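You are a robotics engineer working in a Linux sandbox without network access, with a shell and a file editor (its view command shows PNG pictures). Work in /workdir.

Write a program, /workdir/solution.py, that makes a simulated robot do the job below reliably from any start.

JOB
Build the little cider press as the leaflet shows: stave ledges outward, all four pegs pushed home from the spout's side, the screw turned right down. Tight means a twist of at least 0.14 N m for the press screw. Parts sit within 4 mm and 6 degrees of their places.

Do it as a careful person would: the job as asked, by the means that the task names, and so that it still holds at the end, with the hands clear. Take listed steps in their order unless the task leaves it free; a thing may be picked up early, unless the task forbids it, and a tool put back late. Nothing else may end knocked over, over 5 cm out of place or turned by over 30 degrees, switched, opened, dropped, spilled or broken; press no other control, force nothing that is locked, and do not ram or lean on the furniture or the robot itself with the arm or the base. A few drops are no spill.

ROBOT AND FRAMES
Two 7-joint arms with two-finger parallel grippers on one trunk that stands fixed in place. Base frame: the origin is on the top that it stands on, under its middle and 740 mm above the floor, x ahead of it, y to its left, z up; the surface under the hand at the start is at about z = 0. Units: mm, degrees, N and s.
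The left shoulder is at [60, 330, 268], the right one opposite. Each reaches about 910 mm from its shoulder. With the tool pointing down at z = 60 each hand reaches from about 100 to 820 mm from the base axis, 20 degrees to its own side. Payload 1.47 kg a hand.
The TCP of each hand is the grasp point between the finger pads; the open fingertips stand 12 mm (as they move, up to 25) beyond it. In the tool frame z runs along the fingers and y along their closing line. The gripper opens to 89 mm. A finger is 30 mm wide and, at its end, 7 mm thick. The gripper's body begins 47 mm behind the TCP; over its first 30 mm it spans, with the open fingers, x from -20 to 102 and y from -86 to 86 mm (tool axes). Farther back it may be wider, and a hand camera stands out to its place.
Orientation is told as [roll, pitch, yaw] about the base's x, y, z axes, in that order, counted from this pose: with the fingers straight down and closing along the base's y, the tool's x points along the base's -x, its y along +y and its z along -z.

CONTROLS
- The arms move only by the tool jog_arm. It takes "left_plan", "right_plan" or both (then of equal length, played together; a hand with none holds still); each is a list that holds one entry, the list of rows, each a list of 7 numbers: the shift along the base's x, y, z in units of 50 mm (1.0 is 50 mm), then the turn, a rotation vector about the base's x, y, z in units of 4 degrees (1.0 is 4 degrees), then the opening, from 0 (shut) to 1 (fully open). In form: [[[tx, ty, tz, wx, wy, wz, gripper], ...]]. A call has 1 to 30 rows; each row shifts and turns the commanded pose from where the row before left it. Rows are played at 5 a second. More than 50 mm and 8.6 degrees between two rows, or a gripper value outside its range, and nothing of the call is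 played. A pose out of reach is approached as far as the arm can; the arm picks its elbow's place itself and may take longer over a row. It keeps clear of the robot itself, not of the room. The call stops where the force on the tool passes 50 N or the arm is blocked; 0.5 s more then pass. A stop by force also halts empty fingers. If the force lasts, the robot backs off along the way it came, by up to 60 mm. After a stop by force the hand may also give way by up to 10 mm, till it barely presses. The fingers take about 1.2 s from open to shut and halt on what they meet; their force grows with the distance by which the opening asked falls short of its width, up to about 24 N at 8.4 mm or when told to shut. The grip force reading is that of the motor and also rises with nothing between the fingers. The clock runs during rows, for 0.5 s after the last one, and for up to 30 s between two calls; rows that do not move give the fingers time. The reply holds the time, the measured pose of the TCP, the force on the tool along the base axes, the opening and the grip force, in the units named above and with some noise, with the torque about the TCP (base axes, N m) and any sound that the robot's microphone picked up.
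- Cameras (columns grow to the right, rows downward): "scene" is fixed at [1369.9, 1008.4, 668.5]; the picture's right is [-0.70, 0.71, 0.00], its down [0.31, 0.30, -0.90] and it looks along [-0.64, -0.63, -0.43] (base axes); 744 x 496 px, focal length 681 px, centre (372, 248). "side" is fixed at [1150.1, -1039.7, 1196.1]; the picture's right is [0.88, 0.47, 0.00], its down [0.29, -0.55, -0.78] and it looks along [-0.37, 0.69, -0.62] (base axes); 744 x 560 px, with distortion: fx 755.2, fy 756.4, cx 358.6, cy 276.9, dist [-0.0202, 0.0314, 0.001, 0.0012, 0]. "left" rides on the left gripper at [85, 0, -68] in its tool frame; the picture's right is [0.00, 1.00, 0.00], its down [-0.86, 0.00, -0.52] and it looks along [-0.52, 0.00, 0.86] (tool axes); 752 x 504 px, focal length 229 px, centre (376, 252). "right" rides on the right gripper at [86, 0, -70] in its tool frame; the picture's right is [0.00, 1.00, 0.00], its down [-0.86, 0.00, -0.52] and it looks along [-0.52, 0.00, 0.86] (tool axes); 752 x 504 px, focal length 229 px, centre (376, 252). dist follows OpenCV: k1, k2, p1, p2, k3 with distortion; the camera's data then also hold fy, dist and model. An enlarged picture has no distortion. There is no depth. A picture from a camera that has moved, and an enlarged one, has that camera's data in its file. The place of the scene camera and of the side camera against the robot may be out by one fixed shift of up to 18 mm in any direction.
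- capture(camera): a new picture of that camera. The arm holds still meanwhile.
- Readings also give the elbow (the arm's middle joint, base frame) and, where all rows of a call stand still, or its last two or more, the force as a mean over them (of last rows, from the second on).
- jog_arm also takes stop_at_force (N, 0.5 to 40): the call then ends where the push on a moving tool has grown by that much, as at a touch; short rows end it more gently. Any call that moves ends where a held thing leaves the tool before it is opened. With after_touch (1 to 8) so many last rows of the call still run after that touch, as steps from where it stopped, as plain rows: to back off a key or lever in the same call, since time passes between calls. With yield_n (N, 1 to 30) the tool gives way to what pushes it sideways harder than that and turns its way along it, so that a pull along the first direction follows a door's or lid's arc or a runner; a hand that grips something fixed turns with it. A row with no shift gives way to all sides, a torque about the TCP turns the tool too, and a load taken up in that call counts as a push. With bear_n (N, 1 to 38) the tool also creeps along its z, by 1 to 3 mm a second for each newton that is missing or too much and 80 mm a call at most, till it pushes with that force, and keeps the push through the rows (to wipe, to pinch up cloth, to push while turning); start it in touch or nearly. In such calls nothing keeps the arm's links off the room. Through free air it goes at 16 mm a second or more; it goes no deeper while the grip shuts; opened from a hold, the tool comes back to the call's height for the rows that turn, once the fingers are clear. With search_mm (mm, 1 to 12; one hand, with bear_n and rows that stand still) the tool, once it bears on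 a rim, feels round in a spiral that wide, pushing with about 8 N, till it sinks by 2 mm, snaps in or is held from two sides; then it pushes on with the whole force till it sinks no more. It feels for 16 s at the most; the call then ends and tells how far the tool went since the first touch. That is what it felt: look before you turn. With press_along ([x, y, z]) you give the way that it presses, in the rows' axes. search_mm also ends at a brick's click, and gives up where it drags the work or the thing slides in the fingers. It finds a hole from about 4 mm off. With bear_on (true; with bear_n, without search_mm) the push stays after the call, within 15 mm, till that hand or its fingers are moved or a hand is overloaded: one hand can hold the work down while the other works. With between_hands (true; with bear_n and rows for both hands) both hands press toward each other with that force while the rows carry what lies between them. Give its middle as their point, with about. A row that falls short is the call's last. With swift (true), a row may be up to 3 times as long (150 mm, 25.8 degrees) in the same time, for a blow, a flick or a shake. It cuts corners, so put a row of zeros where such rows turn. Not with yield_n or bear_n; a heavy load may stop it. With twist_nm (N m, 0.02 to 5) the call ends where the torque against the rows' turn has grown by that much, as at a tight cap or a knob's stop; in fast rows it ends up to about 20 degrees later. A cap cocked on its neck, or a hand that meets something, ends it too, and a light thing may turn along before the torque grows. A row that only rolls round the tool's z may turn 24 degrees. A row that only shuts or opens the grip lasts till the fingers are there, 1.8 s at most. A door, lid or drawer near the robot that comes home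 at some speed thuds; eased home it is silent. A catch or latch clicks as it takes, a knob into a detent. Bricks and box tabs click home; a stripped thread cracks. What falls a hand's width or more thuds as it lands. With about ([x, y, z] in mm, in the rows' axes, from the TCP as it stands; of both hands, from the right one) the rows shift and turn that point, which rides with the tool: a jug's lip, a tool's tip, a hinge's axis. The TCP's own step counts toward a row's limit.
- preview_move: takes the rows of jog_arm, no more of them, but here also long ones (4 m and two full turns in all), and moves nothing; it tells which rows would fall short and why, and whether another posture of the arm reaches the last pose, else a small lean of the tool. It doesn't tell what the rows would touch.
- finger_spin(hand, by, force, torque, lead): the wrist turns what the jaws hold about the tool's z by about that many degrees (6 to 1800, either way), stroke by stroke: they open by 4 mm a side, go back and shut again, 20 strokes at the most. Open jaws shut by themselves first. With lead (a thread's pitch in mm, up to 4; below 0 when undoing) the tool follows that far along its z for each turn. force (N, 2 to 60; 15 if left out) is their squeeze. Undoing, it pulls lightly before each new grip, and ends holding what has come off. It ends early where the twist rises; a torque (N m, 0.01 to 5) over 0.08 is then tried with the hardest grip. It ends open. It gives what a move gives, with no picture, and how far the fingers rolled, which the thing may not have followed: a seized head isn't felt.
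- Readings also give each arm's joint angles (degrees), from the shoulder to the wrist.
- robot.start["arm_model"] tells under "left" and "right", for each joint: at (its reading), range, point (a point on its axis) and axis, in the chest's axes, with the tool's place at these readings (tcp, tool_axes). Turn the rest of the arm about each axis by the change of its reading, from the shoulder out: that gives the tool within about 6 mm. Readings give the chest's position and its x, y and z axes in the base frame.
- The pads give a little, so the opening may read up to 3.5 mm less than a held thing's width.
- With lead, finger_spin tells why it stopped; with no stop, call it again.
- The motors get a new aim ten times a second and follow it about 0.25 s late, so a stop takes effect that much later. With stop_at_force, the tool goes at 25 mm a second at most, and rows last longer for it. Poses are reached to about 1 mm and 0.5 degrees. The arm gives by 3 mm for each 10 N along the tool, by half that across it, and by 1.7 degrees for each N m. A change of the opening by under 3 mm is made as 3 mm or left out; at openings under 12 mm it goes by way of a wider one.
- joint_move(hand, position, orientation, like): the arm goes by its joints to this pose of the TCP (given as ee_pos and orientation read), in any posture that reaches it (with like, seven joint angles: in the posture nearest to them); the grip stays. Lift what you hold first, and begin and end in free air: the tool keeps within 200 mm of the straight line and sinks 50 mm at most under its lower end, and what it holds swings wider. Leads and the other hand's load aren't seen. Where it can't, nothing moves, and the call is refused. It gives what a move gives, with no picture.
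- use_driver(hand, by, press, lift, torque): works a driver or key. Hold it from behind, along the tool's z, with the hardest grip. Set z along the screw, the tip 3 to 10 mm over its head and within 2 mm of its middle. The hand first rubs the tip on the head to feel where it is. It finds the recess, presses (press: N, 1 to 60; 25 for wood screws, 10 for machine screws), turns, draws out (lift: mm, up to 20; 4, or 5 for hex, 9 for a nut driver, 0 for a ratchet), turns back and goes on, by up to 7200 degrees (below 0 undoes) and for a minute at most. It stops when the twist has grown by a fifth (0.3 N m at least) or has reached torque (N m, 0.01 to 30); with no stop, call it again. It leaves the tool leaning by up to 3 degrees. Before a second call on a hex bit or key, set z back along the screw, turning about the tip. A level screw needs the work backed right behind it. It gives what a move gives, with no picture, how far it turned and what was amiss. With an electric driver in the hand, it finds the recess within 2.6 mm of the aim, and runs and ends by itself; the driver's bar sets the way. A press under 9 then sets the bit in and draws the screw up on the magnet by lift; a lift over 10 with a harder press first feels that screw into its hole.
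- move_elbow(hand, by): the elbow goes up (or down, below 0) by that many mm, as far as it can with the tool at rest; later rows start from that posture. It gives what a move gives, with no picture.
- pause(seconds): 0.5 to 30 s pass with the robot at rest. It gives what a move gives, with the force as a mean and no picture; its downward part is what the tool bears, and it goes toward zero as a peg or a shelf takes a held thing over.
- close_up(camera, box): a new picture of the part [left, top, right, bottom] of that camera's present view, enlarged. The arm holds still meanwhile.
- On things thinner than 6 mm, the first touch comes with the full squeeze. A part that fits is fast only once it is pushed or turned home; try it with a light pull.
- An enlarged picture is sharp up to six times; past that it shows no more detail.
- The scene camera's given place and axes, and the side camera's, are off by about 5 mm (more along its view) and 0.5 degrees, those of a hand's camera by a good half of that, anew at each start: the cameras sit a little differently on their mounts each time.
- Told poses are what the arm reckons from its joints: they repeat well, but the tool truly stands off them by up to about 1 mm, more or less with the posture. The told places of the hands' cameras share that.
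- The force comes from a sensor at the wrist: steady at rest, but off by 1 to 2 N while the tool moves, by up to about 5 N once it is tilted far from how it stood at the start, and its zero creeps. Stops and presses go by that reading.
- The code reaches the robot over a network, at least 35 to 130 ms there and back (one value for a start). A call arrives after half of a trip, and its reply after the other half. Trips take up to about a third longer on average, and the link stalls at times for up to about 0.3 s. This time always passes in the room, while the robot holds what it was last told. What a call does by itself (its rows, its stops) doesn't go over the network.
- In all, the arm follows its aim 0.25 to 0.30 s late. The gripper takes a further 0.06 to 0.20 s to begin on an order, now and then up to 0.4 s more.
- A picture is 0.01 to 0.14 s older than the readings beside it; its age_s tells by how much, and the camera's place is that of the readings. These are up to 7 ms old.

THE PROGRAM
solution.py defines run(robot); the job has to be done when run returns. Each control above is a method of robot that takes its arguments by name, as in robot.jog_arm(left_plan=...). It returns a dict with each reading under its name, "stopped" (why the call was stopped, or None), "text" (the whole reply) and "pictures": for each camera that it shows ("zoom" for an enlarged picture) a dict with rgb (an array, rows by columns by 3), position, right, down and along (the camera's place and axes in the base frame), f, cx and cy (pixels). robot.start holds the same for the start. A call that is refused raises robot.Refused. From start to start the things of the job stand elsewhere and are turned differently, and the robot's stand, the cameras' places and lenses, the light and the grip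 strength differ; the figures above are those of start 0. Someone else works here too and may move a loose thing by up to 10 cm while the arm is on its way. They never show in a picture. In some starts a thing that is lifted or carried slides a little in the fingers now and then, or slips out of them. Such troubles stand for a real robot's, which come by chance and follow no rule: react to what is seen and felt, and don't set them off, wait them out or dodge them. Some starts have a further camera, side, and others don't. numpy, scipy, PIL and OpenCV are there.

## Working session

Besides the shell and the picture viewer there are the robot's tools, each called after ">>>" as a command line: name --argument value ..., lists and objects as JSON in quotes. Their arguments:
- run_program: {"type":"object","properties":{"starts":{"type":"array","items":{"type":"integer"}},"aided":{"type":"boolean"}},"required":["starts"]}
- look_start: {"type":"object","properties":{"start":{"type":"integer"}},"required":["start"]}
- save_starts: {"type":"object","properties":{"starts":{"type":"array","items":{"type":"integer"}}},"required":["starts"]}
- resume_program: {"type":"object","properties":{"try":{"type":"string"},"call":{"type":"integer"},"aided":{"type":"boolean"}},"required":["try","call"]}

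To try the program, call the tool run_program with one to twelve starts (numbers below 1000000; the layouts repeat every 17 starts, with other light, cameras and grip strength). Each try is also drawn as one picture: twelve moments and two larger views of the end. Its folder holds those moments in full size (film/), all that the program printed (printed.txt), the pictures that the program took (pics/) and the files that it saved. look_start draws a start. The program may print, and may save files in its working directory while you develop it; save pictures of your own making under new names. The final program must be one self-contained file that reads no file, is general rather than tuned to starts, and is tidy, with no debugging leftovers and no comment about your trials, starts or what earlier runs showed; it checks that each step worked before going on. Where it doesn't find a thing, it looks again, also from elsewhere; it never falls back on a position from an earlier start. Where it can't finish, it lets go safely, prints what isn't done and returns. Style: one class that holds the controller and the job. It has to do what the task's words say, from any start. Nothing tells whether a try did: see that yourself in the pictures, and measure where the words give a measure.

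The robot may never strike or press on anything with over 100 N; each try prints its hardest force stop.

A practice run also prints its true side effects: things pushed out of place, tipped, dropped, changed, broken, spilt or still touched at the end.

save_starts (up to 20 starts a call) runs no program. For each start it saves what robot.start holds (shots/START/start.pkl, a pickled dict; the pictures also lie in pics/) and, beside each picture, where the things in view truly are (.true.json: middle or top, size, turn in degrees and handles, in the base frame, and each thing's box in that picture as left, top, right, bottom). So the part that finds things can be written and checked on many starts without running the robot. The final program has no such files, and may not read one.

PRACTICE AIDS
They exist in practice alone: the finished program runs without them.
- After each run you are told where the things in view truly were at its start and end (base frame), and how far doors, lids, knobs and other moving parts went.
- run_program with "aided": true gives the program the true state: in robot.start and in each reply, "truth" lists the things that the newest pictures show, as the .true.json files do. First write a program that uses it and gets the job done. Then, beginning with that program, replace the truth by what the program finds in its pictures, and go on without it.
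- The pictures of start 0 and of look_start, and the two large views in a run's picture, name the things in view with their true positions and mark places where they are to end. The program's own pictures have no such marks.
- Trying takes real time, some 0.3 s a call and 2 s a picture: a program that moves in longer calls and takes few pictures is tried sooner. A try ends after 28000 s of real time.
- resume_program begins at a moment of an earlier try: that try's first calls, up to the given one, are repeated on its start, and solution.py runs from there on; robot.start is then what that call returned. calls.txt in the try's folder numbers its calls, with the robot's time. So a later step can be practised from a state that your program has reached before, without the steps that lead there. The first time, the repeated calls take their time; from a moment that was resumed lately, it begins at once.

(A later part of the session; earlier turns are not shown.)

```bash
cd /workdir && sed -n 1,470p src/e_job.py
```

```text
# ----------------------------------------------------------------------------- the job

def square(part):
    """Spins a peg or a tipped plate, which looks the same either way, so that its x points down."""
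    if part.name in ("peg", "plate") and part.pose[2, 2] < 0.99:
        part.pose = part.pose @ turn(heading(-part.pose[2, :2]) * Z)


def upright_on_table(pose):
    return shift(pose[:3, 3] * [1, 1, 0]) @ turn(heading(pose[:3, 0]) * Z)


def close(pose, other, distance, angle):
    return (np.linalg.norm(pose[:3, 3] - other[:3, 3]) < distance
            and np.linalg.norm(turn_between(pose, other)) < angle)


def make_seat(name, pose, entry, clear, host="bed", way=-Z, short=0, beyond=4, feel=(0 * X,)):
    """Where a part belongs, in the frame of its host, and how it gets there.

    The part travels along way. It is clear of everything at the distance clear and enters at
    the distance entry; it is let go short of its place by short. feel lists sideways offsets,
    in the part's axes, to try where it does not enter.
    """
    return SimpleNamespace(name=name, pose=pose, entry=entry, clear=clear, host=host, way=way, short=short,
                           beyond=beyond, feel=feel)


def peg_seats(host, height):
    return [make_seat("peg", shift([x, -24, height]) @ turn(-90 * X) @ turn(90 * Z), 54, 70, host, Y, 18, 0,
                      [0 * X, *(1.5 * level(a) for a in (0, 180, 90, 270))]) for x in (-118, 118)]


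def round_about(radii):
    return [0 * X, *(r * level(a) for r in radii for a in (0, 180, 90, 270, 45, 225, 135, 315))]


STEPS = {
    "staves": [make_seat("stave", turn(36 * k * Z) @ shift([52, 0, 54]), 14, 106,
                         feel=[y * Y for y in (0, 0.6, -0.6, 1.2, -1.2, 1.8, -1.8)]) for k in range(10)],
    "hoop": [make_seat("hoop", shift(134 * Z), 16, 40, feel=round_about([2]))],
    "pressing plate": [make_seat("plate", shift(68 * Z), 82, 105, feel=round_about([2]))],
    "uprights": [make_seat("upright", shift([x, 0, 22]), 28, 70, feel=round_about([0.6, 1.2]))
                 for x in (-118, 118)],
    "lower pegs": peg_seats("bed", 35),
    "crossbeam": [make_seat("beam", shift(196 * Z), 28, 50, feel=round_about([2]))],
    "upper pegs": peg_seats("beam", 15),
    "screw": [make_seat("screw", shift(80 * Z), 64, 85, "beam", short=15.5, feel=round_about([2]))],
}
COUNTS = {"plate": 1, "beam": 1, "upright": 2, "stave": 10, "hoop": 1, "screw": 1, "peg": 4}
WEIGHTS = {"plate": 1.8, "beam": 4, "upright": 1.8, "stave": 0.4, "hoop": 2, "screw": 2.6, "peg": 0.3}
PARKS = {"left": pointing_down([330, 520, 380], 200), "right": pointing_down([350, -480, 360], 150)}
LOOKOUTS = [("left", [480, 220, 450]), ("left", [560, 480, 450]), ("left", [320, 500, 450]),
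            ("right", [460, -130, 450]), ("right", [660, -130, 430]), ("right", [290, -50, 550])]
SEARCH_SPOTS = [(520, 220), (620, 480), (380, 500), (520, -130), (700, 130), (330, 230), (700, -120), (450, -330),
                (540, 720), (280, 740), (330, -60)]
# The lookouts do not cover the space beyond this wall of points, so the arms keep out of it.
FENCE = np.mgrid[60:820:12, 805:806, 12:250:12].reshape(3, -1).T
HELD_SLACK = np.array([0.35, 0.2, 1, 0.3, 0.3, 0.3])
HOST_SLACK = np.array([2, 2, 0.7, 0.03, 0.03, 1.5])
SCENE_SLACK = np.array([2, 2, 0.3, 0.01, 0.01, 0.01])
SPARE_GAP = 8
TIGHT_TWIST = 0.28
PATIENCE = 14


class PressBuilder:
    """Drives the two arms and builds the press."""

    def __init__(self, robot):
        self.robot, self.reading = robot, robot.start
        self.arms = {hand: make_arm(robot.start, hand) for hand in PARKS}
        for arm, other in itertools.permutations(self.arms.values()):
            arm.body = body_around(arm, other, PARKS[other.hand])
        self.scene = make_view(robot.start["pictures"]["scene"], "scene")
        self.parts, self.doubts, self.unsearched = [], [], []
        self.surveyed, self.setbacks, self.most_home = False, 0, 0
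        self.clutter, self.table = np.zeros((0, 3)), np.zeros((0, 3))
        self.rng = np.random.default_rng(0)

    # ---------------------------------------------------------------------- moving

    def tool(self, arm):
        return pose_of(self.reading, arm.hand)

    def held(self, arm):
        return [part for part in self.parts if part.hand == arm.hand]

    def play(self, arm, rows, end, **options):
        """Plays rows that lead to the pose end; tells whether the tool got there unhindered."""
        for first in range(0, len(rows), 30):
            self.reading = self.robot.jog_arm(**{arm.hand + "_plan": [rows[first:first + 30]]}, **options)
            if self.reading["stopped"]:
                break
        return self.arrived(arm, end)

    def arrived(self, arm, end):
        tool = self.tool(arm)
        there = (not self.reading["stopped"] and np.linalg.norm(tool[:3, 3] - end[:3, 3]) < 5
                 and np.linalg.norm(turn_between(tool, end)) < 3)
        arm.aim, arm.parked = end if there else tool, False
        if arm.gap == 0 and self.held(arm) and self.reading[arm.hand + "_finger_gap"] < 3:
            raise RuntimeError(f"the {self.held(arm)[0].name} slipped out of the {arm.hand} hand")
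        return there

    def jog(self, arm, *legs, **options):
        """Goes straight through legs, each (pose, mm a row), and settles there."""
        rows, at = [], arm.aim
        for pose, step in legs:
            rows, at = rows + rows_through(at, [pose], arm.gap, step), pose
        return self.play(arm, rows + rows_through(at, [at, at], arm.gap, 1), at, **options)

    def move(self, arm, pose, step=45, **options):
        if not self.jog(arm, (pose, step), **options):
            raise RuntimeError(f"the {arm.hand} arm was held up on its way")

    def set_gap(self, arm, gap):
        arm.gap = min(gap, FULL_GAP)
        self.play(arm, rows_through(arm.aim, [arm.aim] * 3, arm.gap, 1), arm.aim)

    def obstacles(self, *skipped):
        """The known parts and the fence as points, and those with all else that was seen as a tree."""
        points = np.concatenate([FENCE] + [
            carry(part.pose, part.shape.cloud[::2]) for part in self.parts
            if not part.hand and not any(part is other for other in skipped)])
        return points, cKDTree(np.r_[points, self.clutter], balanced_tree=False)

    def room(self, arm, tool, tree):
        """The distance from the gripper and what it holds to everything else."""
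        gap = self.reading[arm.hand + "_finger_gap"]
        room = min(gripper_clearance(tool, gap, tree.data, 2), lowest_point(tool, gap))
        for part in self.held(arm):
            points = carry(tool @ part.pose, part.shape.cloud[::12])
            room = min(room, points[:, 2].min(), tree.query(points, distance_upper_bound=40)[0].min(),
                       arm.body.query(points)[0].min() - BODY_RADIUS)
        return room

    def within_reach(self, arm, pose, height):
        """The pose lifted to at least that height, and drawn in if the arm needs it."""
        inwards = -level(heading(pose[:3, 3] - arm.points[0]))
        for back in range(0, 121, 20):
            lifted = shift(max(height - pose[2, 3], 0) * Z + back * inwards) @ pose
            if postures(arm, [lifted]):
                return lifted
        return pose

    def routes(self, arm, poses):
        """Yields ever higher ways to the first pose, in a posture that also reaches the others.

        A way is (the least room on it, the pose to rise to, the pose to sink from, its joint angles).
        """
        tree, now = self.obstacles()[1], np.array(self.reading[arm.hand + "_joint angles"])
        for height in (0, *range(120, 481, 30)):
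            up, over = (self.within_reach(arm, pose, height) for pose in (arm.aim, poses[0]))
            first, last = solve_joints(arm, up, now), postures(arm, [over, *poses])
            if last is None:
                continue
            angles = np.linspace(now if first is None else first, last[0], 25)
            room = min(min(self.room(arm, joints_at(arm, a)[0], tree), link_clearance(arm, a, tree) + 10)
                       for a in angles)
            for end, top in ((arm.aim, up), (poses[0], over)):
                rooms = [self.room(arm, between(end, top, share), tree) for share in np.linspace(0, 1, 8)]
                if min(rooms) < min(rooms[0] - 2, 8):
                    room = min(room, *rooms)
            yield room, up, over, last[0]

    def swing(self, arm, poses):
        """Goes over the obstacles to the first of the poses; tells whether there was a way."""
        routes = []
        for route in self.routes(arm, poses):
            routes.append(route)
            if route[0] > 18:
                break
        room, up, over, angles = max(routes, key=lambda route: route[0], default=(0, None, None, None))
        if room < 4:
            return False
        if np.linalg.norm(up - arm.aim) > 1:
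            self.move(arm, up)
        try:
            self.reading = self.robot.joint_move(
                hand=arm.hand, position=over[:3, 3].tolist(), like=angles.tolist(),
                orientation=Rotation.from_matrix((over @ DOWN)[:3, :3]).as_euler("xyz", degrees=True).tolist())
        except self.robot.Refused:
            return False
        return self.arrived(arm, over) and self.jog(arm, (poses[0], 20))

    def travel(self, arm, *poses):
        """Parks the other arm and goes to the first of the poses, if need be by way of a high pose."""
        for other in self.arms.values():
            if other is not arm and not other.parked and poses[0] is not PARKS[arm.hand]:
                self.travel(other, PARKS[other.hand])
                other.parked = True
        if self.swing(arm, poses):
            return
        outwards = heading(poses[0][:3, 3] + arm.aim[:3, 3] - 2 * arm.points[0])
        high = pointing_down(arm.points[0] + 400 * level(outwards) + 210 * Z, outwards + 180)
        if not (self.swing(arm, [high]) and self.swing(arm, poses)):
            arm.shunned.append(poses[-1])
            raise RuntimeError(f"there is no free way for the {arm.hand} arm")

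    # --------------------------------------------------------------------- looking

    def zoom(self, camera, frame, mount):
        """An enlarged picture of that part of a camera's view."""
        reply = self.robot.close_up(camera=camera, box=[int(v) for v in frame])
        return make_view(reply["pictures"]["zoom"], camera, mount=mount)

    def picture(self, arm, frame):
        view = self.zoom(arm.hand, frame, arm.mount)
        view.tools = {arm.hand: view.told @ inverse(arm.camera)}
        return view

    def look(self, arm, points, border=10):
        """The hand camera's picture of the points."""
        camera = SimpleNamespace(pose=self.tool(arm) @ arm.camera @ arm.mount, lens=arm.lens)
        return self.picture(arm, framing(camera, arm.size, points, border))

    def look_from_afar(self, points, border):
        """The scene camera's picture of the points."""
        frame = framing(self.scene, np.array(self.scene.image.shape[1::-1]), points, border)
        view = self.zoom("scene", frame, inverse(self.scene.told) @ self.scene.pose)
        view.tools = {hand: self.tool(arm) for hand, arm in self.arms.items()}
        return view

    def views_from_afar(self, points, guides, others):
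        """The scene camera's picture of the points, lined up on the guides; none if they do not show."""
        if not guides:
            return []
        view = self.look_from_afar(np.r_[points, [middle(guide) for guide in guides]], 30)
        fit([view], [(guides, np.zeros(6))], (3, 2, 1.5, 1, 0.7, 0.5), others, [([view], SCENE_SLACK)])
        return [view] if min(support(guide, [view], others) for guide in guides) > 0.3 else []

    def blockers(self, arm):
        """All that can hide something from the arm's camera: the parts and its own gripper."""
        gripper = gripper_part(arm.hand, self.reading[arm.hand + "_finger_gap"])
        return [gripper] + [part for part in self.parts if part.hand in (None, arm.hand)]

    def scan(self, arm, position):
        """Five pictures from above, taken in a cross, and the points that they show."""
        centre = pointing_down([0, 0, 0], 180, 12)
        centre = shift(position - carry(centre, arm.camera[:3, 3])) @ centre
        poses = [shift(30 * way) @ centre for way in (0 * X, X, Y, -X, -Y)]
        self.travel(arm, *poses)
        views = []
        for pose in poses:
            if views:
                self.move(arm, pose)
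            views.append(self.picture(arm, (176, 16, 576, 284)))
        return make_scan(views)

    def take_in(self, scans):
        """Notes the bare table and the things other than parts that the scans show."""
        for scan in scans:
            self.clutter, self.table = (points[~in_frame(scan.view, *project(scan.view, points), 60)]
                                        for points in (self.clutter, self.table))
        for scan in scans:
            other = scan.sure & unexplained(scan, [part for part in self.parts if not part.hand], 6)
            points = scan.points[other & scan.edge & (scan.points[..., 2] > 6)]
            crowded = cKDTree(points).query_ball_point(points, 6, return_length=True) > 6
            self.clutter = np.r_[self.clutter, points[crowded]]
            self.table = np.r_[self.table, scan.points[other & (abs(scan.points[..., 2]) < 3)][::5]]

    def calibrate(self, arm, views, bed):
        """Finds how the hand camera sits on its mount, from views of the bed with the hand turned."""
        towards_arm = level(heading(arm.points[0] - bed.pose[:3, 3]))
        distance = np.linalg.norm((arm.points[0] - bed.pose[:3, 3])[:2])
        spot = bed.pose[:3, 3] + max(distance - 570, 0) * towards_arm + 270 * Z
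        for yaw in heading(towards_arm) + np.array([-110, -55, 0, 55, 110]):
            self.travel(arm, pointing_down(spot, yaw))
            views = views + [self.look(arm, carry(bed.pose, bed.shape.points))]
        trials = []
        for along, across in ((0, 0), (5, 0), (-5, 0), (0, 3), (0, -3)):
            trial = make_part("bed", bed.pose)
            for view in views:
                view.pose = view.told @ arm.mount @ shift([0, across, along])
            fit(views, [([trial], [5, 5, 0, 0, 0, 3])], (4, 3, 3, 2, 1.5, 1, 0.7, 0.5, 0.4, 0.3),
                cameras=[(views, [3, 3, 3, 0.4, 0.4, 0.4])])
            trials.append((support(trial, views), trial.pose, inverse(views[0].told) @ views[0].pose))
            if trials[-1][0] > 0.68:
                break
        _, bed.pose, arm.mount = max(trials, key=lambda trial: trial[0])
        for view in views:
            view.pose = view.told @ arm.mount

    def calibrate_scene(self, bed):
        """Finds where the scene camera truly stands, from its picture of the bed."""
        view, trials = self.look_from_afar(carry(bed.pose, bed.shape.points), 40), []
        for across, down in itertools.product(range(-35, 36, 7), repeat=2):
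            view.pose = view.told @ shift([across, down, 0])
            fit([view], [([bed], np.zeros(6))], (4, 3, 2, 1.5, 1, 0.7, 0.5, 0.4),
                cameras=[([view], [10, 10, 12, 0.4, 0.4, 0.5])])
            trials.append((evidence(bed, [view]), view.pose))
        self.scene.pose = max(trials, key=lambda trial: trial[0])[1]

    def survey(self):
        """Finds the bed, calibrates both hand cameras on it and finds the loose parts."""
        for arm in self.arms.values():
            self.move(arm, shift(max(350 - arm.aim[2, 3], 0) * Z) @ arm.aim)
        for hand, position in LOOKOUTS:
            arm = self.arms[hand]
            first = self.scan(arm, position)
            lift = shift(level_scan(first) * Z)
            for view in first.views:
                view.pose = lift @ view.pose
            self.parts = find([first], "bed", 1, [], self.rng)
            if self.parts:
                break
        else:
            raise RuntimeError("the press bed was not found")
        bed = self.parts[0]
        bed.pose = upright_on_table(bed.pose)
        self.take_in([first])
        arm.mount = inverse(first.view.told) @ first.view.pose
        self.calibrate(arm, first.views, bed)
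        scans, calibrated = [make_scan(first.views)], [hand]
        for hand, spot in LOOKOUTS:
            if hand not in calibrated:
                self.calibrate(self.arms[hand], [], bed)
                calibrated.append(hand)
            if spot is not position:
                scans.append(self.scan(self.arms[hand], spot))
        self.calibrate_scene(bed)
        for name, count in COUNTS.items():
            self.parts += find(scans, name, count, self.parts, self.rng)
        self.take_in(scans)
        self.surveyed = True

    # -------------------------------------------------------------------- planning

    def host_of(self, seat):
        return next((part for part in self.parts if part.name == seat.host), None)

    def seated(self, seat, back=0.0, twin=np.eye(4)):
        """The pose of a part that is that far short of its seat."""
        frame = self.host_of(seat).pose if seat.host else np.eye(4)
        return frame @ shift(-back * seat.way) @ seat.pose @ twin

    def shortfall(self, part, seat):
        """How far short of the seat the part is; infinite where it is not in line with it."""
        home = self.seated(seat)
        way, offset = home[:3, 3] - self.seated(seat, 1)[:3, 3], carry(home, part.shape.middle) - middle(part)
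        if part.name in ("peg", "plate", "screw"):
            askew = angle_between(part.pose[:3, 2], home[:3, 2])
        else:
            askew = min(np.linalg.norm(turn_between(part.pose, home @ twin)) for twin in KINDS[part.name].twins)
        return offset @ way if askew < 5.5 and np.linalg.norm(np.cross(offset, way)) < 3.5 else np.inf

    def enrol(self, part, seat):
        """Notes whether the part is in the seat; a peg or the screw may still have to be driven home."""
        short = self.shortfall(part, seat)
        inside = -3.5 < short < (seat.entry - 20 if seat.short else 3.5)
        part.seat, part.home = seat if inside else None, inside and (part.home or not seat.short)
        if inside:
            spin = heading((inverse(self.seated(seat)) @ part.pose)[:3, 0]) if part.name == "screw" else 0
            part.pose = self.seated(seat, short if seat.short else 0, turn(spin * Z))
        return inside

    def effort(self, arm, poses, gaps, points, tree):
        """What it costs to bring the gripper to the poses in turn; infinite where it cannot."""
        cost, failures = 0.0, sum(any(close(pose, bad, 50, 20) for pose in poses) for bad in arm.shunned)
        for tool, gap in zip(poses, gaps):
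            room = min(gripper_clearance(tool, gap, points), lowest_point(tool, gap))
            if room < 0.3 or gripper_clearance(tool, gap, self.clutter, 25) < -1:
                return np.inf
            cost = max(cost, 0.3 * (4 - room), 0.8 * (3 - gripper_clearance(tool, gap, self.clutter, 3)))
        angles = postures(arm, poses)
        if angles is None or failures > 1 or min(link_clearance(arm, a, tree) for a in angles) < 5:
            return np.inf
        margin, folding = np.min([angles - arm.limits[0], arm.limits[1] - angles]), np.max(angles, axis=0)[3]
        return cost + 0.1 * max(20 - margin, 0) + 0.3 * max(folding - 135, 0) + 6 * failures

    def pick_effort(self, arm, part, grip, points, tree):
        tool = part.pose @ grip.pose
        if lowest_point(tool, grip.width) < cloud(part)[:, 2].min() + 1:
            return np.inf
        poses = [tool @ shift(-back * Z) for back in (80, 50, 20, 0)] + [shift(45 * Z) @ tool]
        return self.effort(arm, poses, [grip.width + SPARE_GAP] * 4 + [grip.width], points, tree)

    def place_effort(self, arm, seat, twin, grip, points, tree):
        tools = [self.seated(seat, back, twin) @ grip.pose for back in (seat.clear, seat.entry, seat.short)]
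        cost = self.effort(arm, tools + [tools[-1], tools[-1] @ shift(-50 * Z)],
                           [grip.width] * 3 + [grip.width + 8] * 2, points, tree)
        if np.isfinite(cost):
            eye, entry = carry(tools[1], arm.camera[:3, 3]), self.seated(seat, seat.entry - 3)[:3, 3]
            cost += 0.3 * (tree.query(np.linspace(entry, eye, 12)[2:])[0].min() < 4)
        return cost

    def plans(self, part, seats):
        """Yields ways to bring the part to one of the seats, best first; early seats are preferred."""
        points, tree = self.obstacles(part)
        order, queue = itertools.count(), []

        def offer(cost, **choice):
            if np.isfinite(cost):
                heapq.heappush(queue, (cost, next(order), choice))

        for arm in self.arms.values():
            if part.hand == arm.hand:
                width = self.reading[arm.hand + "_finger_gap"]
                offer(0, arm=arm, grip=SimpleNamespace(pose=inverse(part.pose), width=width))
            elif not part.hand:
                for grip in GRIPS[part.name]:
                    missed = sum(close(grip.pose, miss, 5, 8) for miss in part.misses)
                    offer(grip.cost + 3 * arm.parked + 4 * missed, arm=arm, grip=grip)
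        while queue:
            cost, _, choice = heapq.heappop(queue)
            if "checked" in choice:
                yield SimpleNamespace(cost=cost, **choice)
            elif "seat" in choice:
                offer(cost + self.place_effort(points=points, tree=tree, **choice), checked=True, **choice)
            else:
                cost += 0 if part.hand else self.pick_effort(part=part, points=points, tree=tree, **choice)
                for rank, seat in enumerate(seats):
                    for twin in KINDS[part.name].twins if seat.host else [np.eye(4)]:
                        offer(cost + 0.5 * rank ** 0.7, seat=seat, twin=twin, **choice)

    def spare_seats(self, part):
        """Places on the bare table where the part can be put down, the handiest first."""
        taken = cKDTree(self.obstacles(part)[1].data[:, :2])
        bare = cKDTree(self.table[:, :2])
        here = self.arms[part.hand].aim[:3, 3] if part.hand else middle(part)
        spots = np.mgrid[220:700:30, -500:800:30].reshape(2, -1).T
        for arm in self.arms.values():
            spots = spots[np.linalg.norm(spots - arm.points[0, :2], axis=1) > 200 + part.shape.radius]
        margins = np.array([level(a)[:2] * 35 for a in range(0, 360, 45)])
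        seats = []
        for rest in KINDS[part.name].aside:
            found = []
            for yaw in range(0, 360, 45):
                pose = turn(yaw * Z) @ rest @ shift(-part.shape.middle)
                corners = carry(pose, part.shape.cloud)
                outline = corners[::len(corners) // 40, :2]
                room = taken.query(spots[:, None] + outline, distance_upper_bound=70)[0].min(1).clip(0, 70)
                rim = (outline[::4, None] + margins).reshape(-1, 2)
                on_table = (bare.query(spots[:, None] + rim, distance_upper_bound=25)[0] < 25).all(1)
                cost = np.linalg.norm(spots - here[:2], axis=1) / 4 - 2 * room
                usable = np.nonzero(on_table & (room > 20))[0]
                for arm in self.arms.values():
                    near = usable[np.linalg.norm(spots[usable] - arm.points[0, :2], axis=1) < 640]
                    for k in near[np.argsort(cost[near])][:9:4]:
                        found.append((cost[k], shift([*spots[k], -corners[:, 2].min()]) @ pose))
            seats += [make_seat(part.name, pose, 0, 40, None) for _, pose in sorted(found, key=lambda f: f[0])]
        return seats

    def plan_aside(self, part, seats):
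        """A way to put the part down, if possible such that it can go on to one of the seats."""
        others, fallback, tried = [other for other in self.parts if other is not part], None, []
        for choice in self.plans(part, self.spare_seats(part)):
            if any(choice.seat is seat for seat in tried):
                continue
            tried.append(choice.seat)
            fallback = fallback or choice
            everything, self.parts = self.parts, others
            onward = next(self.plans(make_part(part.name, choice.seat.pose), seats), None)
            self.parts = everything
            if onward or not seats:
                return choice
            if len(tried) == 25:
                break
        return fallback

    # -------------------------------------------------------------------- handling

    def lose(self, part):
        """Forgets a part that is not where it was, and notes where to begin looking for it."""
        place = self.arms[part.hand].aim[:3, 3] if part.hand else middle(part)
        spots = sorted((np.array([*spot, 0.0]) for spot in SEARCH_SPOTS), key=lambda s: np.linalg.norm(s - place))
        self.unsearched = [place, *(self.unsearched or spots)]
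```

```bash
cd /workdir && sed -n 471,930p src/e_job.py
```

```text
        self.parts = [other for other in self.parts if other is not part]

    def note_miss(self, part, grip):
        """Remembers a grip that failed; after several, the part is sought anew."""
        part.misses.append(grip.pose)
        if len(part.misses) > 3:
            self.lose(part)

    def note_touch(self, arm):
        """Remembers as an obstacle what the open fingertips came down on."""
        ends = np.mgrid[-15:16:1.5, arm.gap / 2:arm.gap / 2 + 7:1.4, :1].reshape(3, -1).T + fingertip(arm.gap) * Z
        points = carry(self.tool(arm), np.r_[ends, ends * [1, -1, 1]])
        points[:, 2] = points[:, 2].min() + 1
        self.clutter = np.r_[self.clutter, points]

    def inspect(self, arm, part, grip):
        """Measures a loose part from two places, and ends facing it with the fingers open."""
        tree, views = self.obstacles()[1], []
        front = part.pose @ grip.pose @ shift(-50 * Z)
        for offset in ([-60, 45, -25], [-60, -45, -25], [-75, 0, -25], [0, 60, 0], [0, -60, 0], [0, 0, -30]):
            aside = front @ shift(offset)
            room = min(self.room(arm, aside, tree), self.room(arm, between(aside, front, 0.5), tree) + 8)
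            if room > 15 and postures(arm, [aside, aside, front, part.pose @ grip.pose]):
                break
        arm.gap = min(grip.width + SPARE_GAP, FULL_GAP)
        self.travel(arm, aside, front, part.pose @ grip.pose)
        views.append(self.look(arm, cloud(part)))
        self.move(arm, front, 20)
        views.append(self.look(arm, cloud(part)))
        if measure(part, views, self.blockers(arm), self.rng) < 0.53:
            self.doubts.append(middle(part))
            self.lose(part)
            raise RuntimeError(f"the {part.name} is not where it was")

    def take(self, part, planner):
        """Looks at the part, plans again where that shows it otherwise, and lifts it."""
        for _ in range(3):
            square(part)
            choice, expected = planner(), part.pose
            if not choice:
                self.doubts.append(middle(part))
                self.lose(part)
                raise RuntimeError(f"the {part.name} cannot be gripped")
            self.inspect(choice.arm, part, choice.grip)
            square(part)
            if close(expected @ choice.grip.pose, part.pose @ choice.grip.pose, 6, 8):
                break
        else:
            raise RuntimeError(f"the {part.name} could not be measured")
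        arm, tool = choice.arm, part.pose @ choice.grip.pose
        self.move(arm, tool @ shift(-45 * Z))
        self.jog(arm, (tool, 5), stop_at_force=5)
        error = carry(inverse(self.tool(arm)), tool[:3, 3])
        landed = not self.reading["stopped"] or error[2] < choice.grip.spare + 0.5
        if landed:
            self.set_gap(arm, 0)
        else:
            self.note_touch(arm)
        if not -4 < self.reading[arm.hand + "_finger_gap"] - choice.grip.width < 1.5 or not landed:
            self.withdraw(arm, choice.grip.width + SPARE_GAP)
            self.note_miss(part, choice.grip)
            raise RuntimeError(f"the fingers did not close on the {part.name}")
        part.source = make_seat(part.name, part.pose, 0, 45, None)
        part.pose = part.gripped = shift(error * [1, 0, 1]) @ inverse(choice.grip.pose)
        part.hand = arm.hand
        if not self.lift(arm, part):
            self.jog(arm, (tool, 3), stop_at_force=4)
            self.let_go(arm, part)
            self.note_miss(part, choice.grip)
            raise RuntimeError(f"the {part.name} is caught")
        return choice

    def lift(self, arm, part):
        """Lifts the gripped part in stages; tells whether it weighs no more than it should."""
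        start, idle, weight = arm.aim, self.reading[arm.hand + "_ft_force"][2], WEIGHTS[part.name]
        return all(self.jog(arm, (shift(height * Z) @ start, step), stop_at_force=weight + 6)
                   and idle - self.reading[arm.hand + "_ft_force"][2] < weight + 2.5
                   for height, step in ((8, 2), (45, 5)))

    def withdraw(self, arm, gap):
        self.set_gap(arm, gap)
        self.jog(arm, (arm.aim @ shift(-10 * Z), 5), (arm.aim @ shift(-50 * Z), 20))

    def let_go(self, arm, part):
        part.pose, part.hand = self.tool(arm) @ part.pose, None
        self.withdraw(arm, self.reading[arm.hand + "_finger_gap"] + 9)

    def measure_guides(self, arm, guides, views):
        """Measures the parts that the held part goes into; the rest of the press follows them."""
        if not guides:
            return
        trials = [changed(guide) for guide in guides]
        others = [other for other in self.blockers(arm) if not any(other is guide for guide in guides)]
        fit(views, [(trials, HOST_SLACK)], (3, 2, 1.5, 1, 0.7, 0.5, 0.4, 0.3), others)
        if min(support(trial, views, others + trials) for trial in trials) < 0.4:
            self.survey_again(self.parts[0].pose[:3, 3])
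            raise RuntimeError(f"the {guides[0].name} is not where it was")
        self.move_press(trials[0].pose @ inverse(guides[0].pose))

    def measure_held(self, arm, part, guides):
        """Measures how far the held part has slid down, or has turned, since it was gripped."""
        others = [other for other in self.blockers(arm) if other is not part]
        points, sinking = self.tool(arm) @ part.pose, self.tool(arm)[2, :3] * [-1, 0, -1]
        points = carry(points, part.shape.cloud)
        views, best = [self.look(arm, points, 25), *self.views_from_afar(points, guides, [part, *others])], -1
        for widest in (0, 24, 72):
            poses = [shift(slide * sinking) @ turn(angle * Y, 14 * Z) @ part.gripped
                     for angle in range(-widest, widest + 1, 4) for slide in range(0, 16, 5 if widest else 3)]
            rival = changed(part)
            seen = best_of(rival, poses, HELD_SLACK * (5 if widest else 1), views, others, (3, 2, 1.5, 1, 0.7, 0.5))
            if seen > best + 0.07:
                part.pose, best = rival.pose, seen
            if support(part, views[:1], others) > 0.52:
                break
        fit(views[:1], [([part], HELD_SLACK * [1, 1, 0, 1, 1, 1])], (1, 0.7, 0.5, 0.4, 0.3), others)

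    def press(self):
        """The bed and the parts that are built onto it."""
        return [part for part in self.parts if part.seat or part.name == "bed"]

    def move_press(self, motion):
        for part in self.press():
            part.pose = motion @ part.pose

    def guides_of(self, seat):
        """The parts that lead a part into that seat."""
        return [part for part in self.parts if part.name == ("upright" if seat.name == "beam" else seat.host)]

    def peek(self, arm, guides, tool, last):
        """A shift from the pose, often none, that lets the hand camera see enough of the guides."""
        tree, others, choices = self.obstacles()[1], self.blockers(arm), []
        across = self.parts[0].pose[:3, 1]
        across = heading(across * np.sign(across @ (arm.points[0] - tool[:3, 3])))
        ways = [110 * level(across + a) + z * Z for z in (10, 70) for a in (0, 180, 45, -45, 135, -135, 90, -90)]
        needed = min(self.room(arm, tool, tree) - 2, 10)
        for way in [0 * Z, *ways]:
            pose = shift(way) @ tool
            if (min(self.room(arm, shift(share * way) @ tool, tree) for share in np.linspace(0, 1, 6)) > needed
                    and postures(arm, [pose, tool, last])):
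                view = SimpleNamespace(pose=pose @ arm.camera, lens=arm.lens, image=np.zeros(arm.size[::-1]),
                                       tools={arm.hand: pose})
                choices.append((min([200] + [len(edges_in(view, guide, others)[0]) for guide in guides]), way))
                if choices[-1][0] == 200:
                    break
        return shift(max(choices, key=lambda choice: choice[0], default=(0, 0 * Z))[1])

    def insert(self, arm, part, seat, twin):
        """Brings the held part into its seat, looking at both before each try."""
        guides, place = self.guides_of(seat), lambda back: self.seated(seat, back, twin)
        holding = lambda back: place(back) @ inverse(part.pose)
        way, peek = place(0)[:3, 3] - place(1)[:3, 3], self.peek(arm, guides, holding(seat.clear), holding(seat.short))
        lead = carry(place(0), part.shape.cloud) @ way
        tip = part.shape.cloud[lead > lead.max() - 2].mean(0)
        self.travel(arm, peek @ holding(seat.clear), holding(seat.clear), holding(seat.short))
        for offset in seat.feel:
            views = [self.look(arm, carry(guide.pose, guide.shape.points)) for guide in guides]
            self.measure_guides(arm, guides, views)
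            self.measure_held(arm, part, guides)
            if not close(arm.aim, holding(seat.clear), 3, 3):
                self.move(arm, holding(seat.clear), 10)
            near = self.jog(arm, (holding(seat.entry + 6), 5), stop_at_force=4)
            if near:
                views.append(self.look(arm, carry(self.tool(arm) @ part.pose, part.shape.cloud), 25))
                self.measure_guides(arm, guides, views)
                if self.enter(arm, part, seat, twin @ shift(offset), tip):
                    return
            if not self.jog(arm, (shift(-10 * way) @ arm.aim, 3), (shift(-8 * way) @ holding(seat.clear), 8),
                            stop_at_force=9):
                return
            if not near and offset is not seat.feel[0]:
                break
            self.move(arm, peek @ holding(seat.clear), 20)
        arm.shunned.append(holding(seat.short))
        self.survey_again(place(0)[:3, 3])
        raise RuntimeError(f"the {part.name} did not go into its place")

    def enter(self, arm, part, seat, twin, tip):
        """Lines the held part up just before its seat and pushes it in gently; tells whether it went in."""
        place = lambda back: self.seated(seat, back, twin)
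        way, poised = place(0)[:3, 3] - place(1)[:3, 3], place(seat.entry + 3.5)
        steered = lambda: shift(carry(poised, tip) - carry(self.tool(arm) @ part.pose, tip)) @ arm.aim
        self.jog(arm, (steered(), 2), stop_at_force=4)
        aim = between(arm.aim, steered(), 0.7)
        legs = [(seat.entry + 2, 2), (seat.entry - 4, 1), (seat.short + 3, 4), (seat.short - seat.beyond, 1)]
        self.jog(arm, *((shift((seat.entry + 3.5 - back) * way) @ aim, step)
                        for back, step in legs[2 * (seat.entry == 0):]), stop_at_force=4)
        return (carry(place(seat.short), tip) - carry(self.tool(arm) @ part.pose, tip)) @ way < 6

    def push_home(self, peg):
        """Pushes a peg fully in with the edge of the shut fingers."""
        points, tree = self.obstacles(peg)
        home, choices = self.seated(peg.seat), []
        way, end = home[:3, 2], carry(home, -20 * Z)
        for arm, tilt, roll in itertools.product(self.arms.values(), (25, 35, 45, 15), (0, 90, -90, 180)):
            tool = pointing_down(0 * Z, heading(way), -tilt) @ turn(roll * Z)
            edge = np.round(unit(way @ tool[:3, :2])) * [15, 7.2]
            tool = shift(end - carry(tool, [*edge, fingertip(0) - 1.5])) @ tool
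            poses = [shift(z * Z - back * way) @ tool for back, z in ((42, 40), (42, 0), (0, 0))]
            cost = self.effort(arm, poses, [45, 0, 0], points, tree) + 0.05 * tilt + 3 * arm.parked + (roll != 0)
            choices.append((cost, arm, poses))
        cost, arm, (above, before, last) = min(choices, key=lambda choice: choice[0])
        if not np.isfinite(cost):
            raise RuntimeError("the peg's head cannot be reached")
        self.travel(arm, above, before, last)
        self.set_gap(arm, 0)
        self.move(arm, before, 5, stop_at_force=4)
        self.jog(arm, (shift(-5 * way) @ last, 3), (shift(4 * way) @ last, 1), stop_at_force=4)
        peg.pose = shift(max((last[:3, 3] - self.tool(arm)[:3, 3]) @ way - 2, 0) * -way) @ home
        self.jog(arm, (shift(-10 * way) @ arm.aim, 10), (above, 30))
        self.set_gap(arm, 45)
        return arm

    def grip_screw(self, arm, screw):
        """Takes the flats of the hub from above, with the wrist wound back; returns the idle torque."""
        hub = lambda spin, lift=0: screw.pose @ pointing_down((fingertip(24) - 20 + lift) * Z, spin)
        spin = max((-15, 165), key=lambda spin: roll_left(arm, hub(spin)))
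        arm.gap = 40
        self.travel(arm, hub(spin, 40), hub(spin))
        if not self.sits(arm, screw, screw.seat):
            raise RuntimeError("the screw is not in the nut")
        self.move(arm, hub(spin, 35))
        self.move(arm, hub(spin), 5, stop_at_force=5)
        idle = self.reading[arm.hand + "_ft_torque"][2]
        self.set_gap(arm, 0)
        if not 19 < self.reading[arm.hand + "_finger_gap"] < 25.5:
            self.withdraw(arm, 40)
            raise RuntimeError("the fingers did not close on the screw")
        return idle

    def turn_down(self, screw):
        """Turns the screw down by half turns until it bears, then by small steps until it is tight."""
        arm = min(self.arms.values(), key=lambda arm: np.linalg.norm(arm.points[0] - middle(screw)) + 100 * arm.parked)
        bears = False
        for _ in range(24):
            idle, start, twist = self.grip_screw(arm, screw), self.tool(arm), 0
            for _ in range(20 * bears):
                self.jog(arm, (arm.aim @ turn(2 * Z), 1))
                twist = self.reading[arm.hand + "_ft_torque"][2] - idle
                if twist > TIGHT_TWIST:
                    break
            if not bears:
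                row = rows_through(start, [start @ turn(min(roll_left(arm, start), 180) / 30 * Z)], 0, 1)
                self.play(arm, 30 * row, start, bear_n=3, twist_nm=0.12)
            bears = bool(self.reading["stopped"]) or twist > 0.12
            screw.pose = self.tool(arm) @ inverse(start) @ screw.pose
            self.withdraw(arm, 40)
            if twist > TIGHT_TWIST:
                return arm
        raise RuntimeError("the screw does not get tight")

    def sits(self, arm, part, seat):
        """Looks at a part that was let go, and tells whether it is in that seat."""
        others = self.blockers(arm)
        views = [self.look(arm, cloud(part), 20)]
        if part.name != "screw":
            views += self.views_from_afar(cloud(part), self.guides_of(seat), others)
        slack = np.array([1, 1, 3, 1.5, 1.5, 0 if part.name in ("peg", "plate") else 2])
        poses = [part.pose @ turn(lag * Z) for lag in ((0, -8, 8, 16) if part.name == "screw" else (0,))]
        poses += [shift(carry(self.seated(seat, back), part.shape.middle) - middle(part)) @ part.pose
                  for back in np.linspace(seat.short, seat.entry, 4)]
        best_of(part, poses, slack, views, others, (2.5, 2, 1.5, 1, 0.7, 0.5, 0.4))
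        if support(part, views[:1], others) < 0.3:
            self.lose(part)
            return False
        return not seat.host or self.enrol(part, seat)

    def put(self, choice, part):
        """Brings the held part to the chosen seat, lets go and checks that it sits there."""
        self.insert(choice.arm, part, choice.seat, choice.twin)
        self.let_go(choice.arm, part)
        if not self.sits(choice.arm, part, choice.seat):
            raise RuntimeError(f"the {part.name} does not sit in its place")

    def finish(self, part):
        """Drives a peg or the screw home and checks that it is."""
        arm = self.push_home(part) if part.name == "peg" else self.turn_down(part)
        part.home = self.sits(arm, part, part.seat) and self.shortfall(part, part.seat) < 3
        if not part.home:
            raise RuntimeError(f"the {part.name} is not home")

    def set_aside(self, part, seats):
        """Puts the part on the bare table; one that finds no room there goes back to where it came from."""
        self.setbacks += 1
        planner = lambda: self.plan_aside(part, seats)
        choice = planner() if part.hand else self.take(part, planner)
        if not choice:
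            part.misses.append(inverse(part.gripped))
            choice = SimpleNamespace(arm=self.arms[part.hand], seat=part.source, twin=np.eye(4))
        self.put(choice, part)

    # -------------------------------------------------------------------- building

    def next_seats(self):
        """The empty seats of the first unfinished step."""
        free = ([seat for seat in seats if not any(part.seat is seat for part in self.parts)] for seats in STEPS.values())
        return next(filter(None, free), [])

    def free_seats(self, name):
        """The empty seats of the first unfinished step for that kind of part."""
        for seats in STEPS.values():
            free = [seat for seat in seats if not any(part.seat is seat for part in self.parts)]
            if free and seats[0].name == name:
                return free if self.host_of(free[0]).seat or free[0].host == "bed" else []
        return []

    def add_part(self, seats):
        """Adds one part to the press, or does what has to come before that."""
        name, bed = seats[0].name, self.parts[0]
        loose = [part for part in self.parts if part is not bed and not part.seat]
        start = self.arms["left"].points[0] if name == "stave" else bed.pose[:3, 3]
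        part = max((part for part in loose if part.name == name), key=lambda part: (
            covers(part, bed), -len(part.misses), np.linalg.norm(middle(part) - start)))
        for below in (bed, part):
            for other in loose:
                if other is not part and covers(other, below):
                    return self.set_aside(other, self.free_seats(other.name))
        first = heading(self.arms["right"].points[0] - bed.pose[:3, 3]) - 90
        seats = sorted(seats, key=lambda seat: (heading(self.seated(seat)[:3, 3] - bed.pose[:3, 3]) - first) % 360)
        square(part)
        planner = lambda: next(self.plans(part, seats), None)
        if (choice := planner()) and choice.grip.cost < LAST_RESORT:
            self.put(self.take(part, planner), part)
        else:
            self.set_aside(part, seats)

    def missing_parts(self):
        return {name: lack for name, count in COUNTS.items()
                if (lack := count - sum(part.name == name for part in self.parts))}

    def survey_again(self, spot):
        """Scans the table around a spot, brings the known parts up to date and finds lost ones."""
        arm = min(self.arms.values(), key=lambda arm: np.linalg.norm(spot - arm.points[0]) + 120 * arm.parked
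                  - 1000 * bool(self.held(arm)))
        way = (spot - arm.points[0]) * [1, 1, 0]
        position = arm.points[0] * [1, 1, 0] + unit(way) * np.clip(np.linalg.norm(way) - 70, 330, 580)
        scan = self.scan(arm, position + max(400, self.obstacles()[0][:, 2].max() + 190) * Z)
        scan.new = np.isinf(cKDTree(self.clutter).query(scan.points, distance_upper_bound=8)[0])
        scan.ceiling = max(cloud(part)[:, 2].max() + 10 for part in self.press())
        self.check_press(scan, self.blockers(arm))
        for part in [part for part in self.parts[1:] if not part.hand]:
            self.check_in(scan, part, self.blockers(arm))
        for name in self.missing_parts():
            self.find_seated(scan, name, self.blockers(arm))
        for name, count in self.missing_parts().items():
            known = [part for part in self.parts if not part.hand]
            self.parts += find([scan], name, count, known, self.rng, self.doubts)
        self.take_in([scan])

    def check_press(self, scan, others):
        """Measures anew where the press stands, if the scan takes it in."""
        bed = self.parts[0]
        if unhidden(scan.view, cloud(bed), []).mean() < 0.9:
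            return
        fit(scan.views, [(self.press(), 2 * HOST_SLACK)], (4, 3, 2, 1.5, 1, 0.7, 0.5), others)
        found = find([scan], "bed", 1, [], self.rng) if support(bed, scan.views, others) < 0.4 else []
        self.move_press(upright_on_table((found or [bed])[0].pose) @ inverse(bed.pose))

    def check_in(self, scan, part, others):
        """Measures a known part anew if the scan should show it, and forgets it if it is gone."""
        others, trial = [other for other in others if other is not part], changed(part)
        facing = visible_edges(part.shape, carry(inverse(part.pose), scan.view.pose[:3, 3]))
        if len(edges_in(scan.view, part, others)[0]) < 0.6 * len(facing):
            return
        if part.seat and best_of(trial, [part.pose], slack_of(part, 0.2), scan.views, others, (1.5, 1, 0.7)) > 0.35:
            return
        if best_of(part, [part.pose], slack_of(part, 0.7), scan.views, others, (3, 2, 1.5, 1, 0.7, 0.5)) < 0.3:
            self.lose(part)
        elif part.seat:
            self.enrol(part, part.seat)

    def find_seated(self, scan, name, others):
        """Takes note of lost parts that the scan shows in, or just before, seats thought to be empty."""
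        for seat in self.free_seats(name):
            part = make_part(name, self.seated(seat))
            poses = [self.seated(seat, back, turn(spin * Z)) for back in {0, seat.short, seat.entry}
                     for spin in (range(0, 180, 12) if name == "screw" else [0])]
            seen = best_of(part, poses, slack_of(part, 0.5), scan.views, others, (3, 2, 1.5, 1, 0.7, 0.5))
            solid = likeness(scan, scan.sure | True, part.shape, part.pose[None], 400)[0] > 0.7
            if seen > 0.5 and solid and name in self.missing_parts():
                self.enrol(part, seat)
                self.parts.append(part)

    def search(self, name):
        """Looks for a lost part, first where it was last known and then all over the table."""
        self.unsearched = self.unsearched or [np.array([*spot, 0.0]) for spot in SEARCH_SPOTS]
        while name in self.missing_parts():
            if not self.unsearched:
                self.setbacks += PATIENCE // 3
                raise RuntimeError(f"a {name} was not found")
            self.survey_again(self.unsearched.pop(0))

    def attempt(self, action, *arguments):
        """Does the action; after a setback, reports it and sorts out what the hands still hold."""
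        try:
            action(*arguments)
        except (RuntimeError, self.robot.Refused) as problem:
            print(f"Setback: {problem}.")
            self.setbacks += 1
            for arm in self.arms.values():
                arm.shunned = arm.shunned if self.setbacks % 6 else []
                if self.held(arm) and self.reading[arm.hand + "_finger_gap"] < 3:
                    self.lose(self.held(arm)[0])
                    self.set_gap(arm, 30)

    def undone(self):
        """The steps of the leaflet that are not finished."""
        return [step for step, seats in STEPS.items()
                if not all(any(part.seat is seat and part.home for part in self.parts) for seat in seats)]

    def work(self):
        """Does the next thing that is to be done."""
        held = next((part for part in self.parts if part.hand), None)
        entered = next((part for part in self.parts if part.seat and not part.home), None)
        seats = self.next_seats()
        if held:
            choice = next(self.plans(held, [seat for seat in seats if seat.name == held.name]), None)
            if choice:
                self.put(choice, held)
            else:
                self.set_aside(held, self.free_seats(held.name))
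        elif entered:
            self.finish(entered)
        elif seats[0].name in self.missing_parts():
            self.search(seats[0].name)
        else:
            self.add_part(seats)

    def lower_held(self, arm, part):
        """Lowers the held part until it touches something, and lets go."""
        self.jog(arm, (shift(-arm.aim[2, 3] * Z) @ arm.aim, 10), stop_at_force=4)
        self.let_go(arm, part)

    def clear_hands(self):
        """Puts down what is still held and takes both arms away from the press."""
        for arm in self.arms.values():
            for part in self.held(arm):
                self.attempt(self.set_aside, part, [])
            for part in self.held(arm):
                self.attempt(self.lower_held, arm, part)
        for arm in self.arms.values():
            if not arm.parked:
                self.attempt(self.travel, arm, PARKS[arm.hand])

    def build(self):
        """Works until the press is built, or until setbacks follow each other without progress."""
        while self.undone() and self.setbacks < PATIENCE:
            self.attempt(self.work if self.surveyed else self.survey)
            home = sum(part.home for part in self.parts)
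            if home > self.most_home:
                self.most_home, self.setbacks = home, 0
                self.unsearched = self.unsearched if self.missing_parts() else []
        self.clear_hands()
        print(f"Not done: {', '.join(self.undone())}." if self.undone() else "The press is built.")


def run(robot):
    PressBuilder(robot).build()
```

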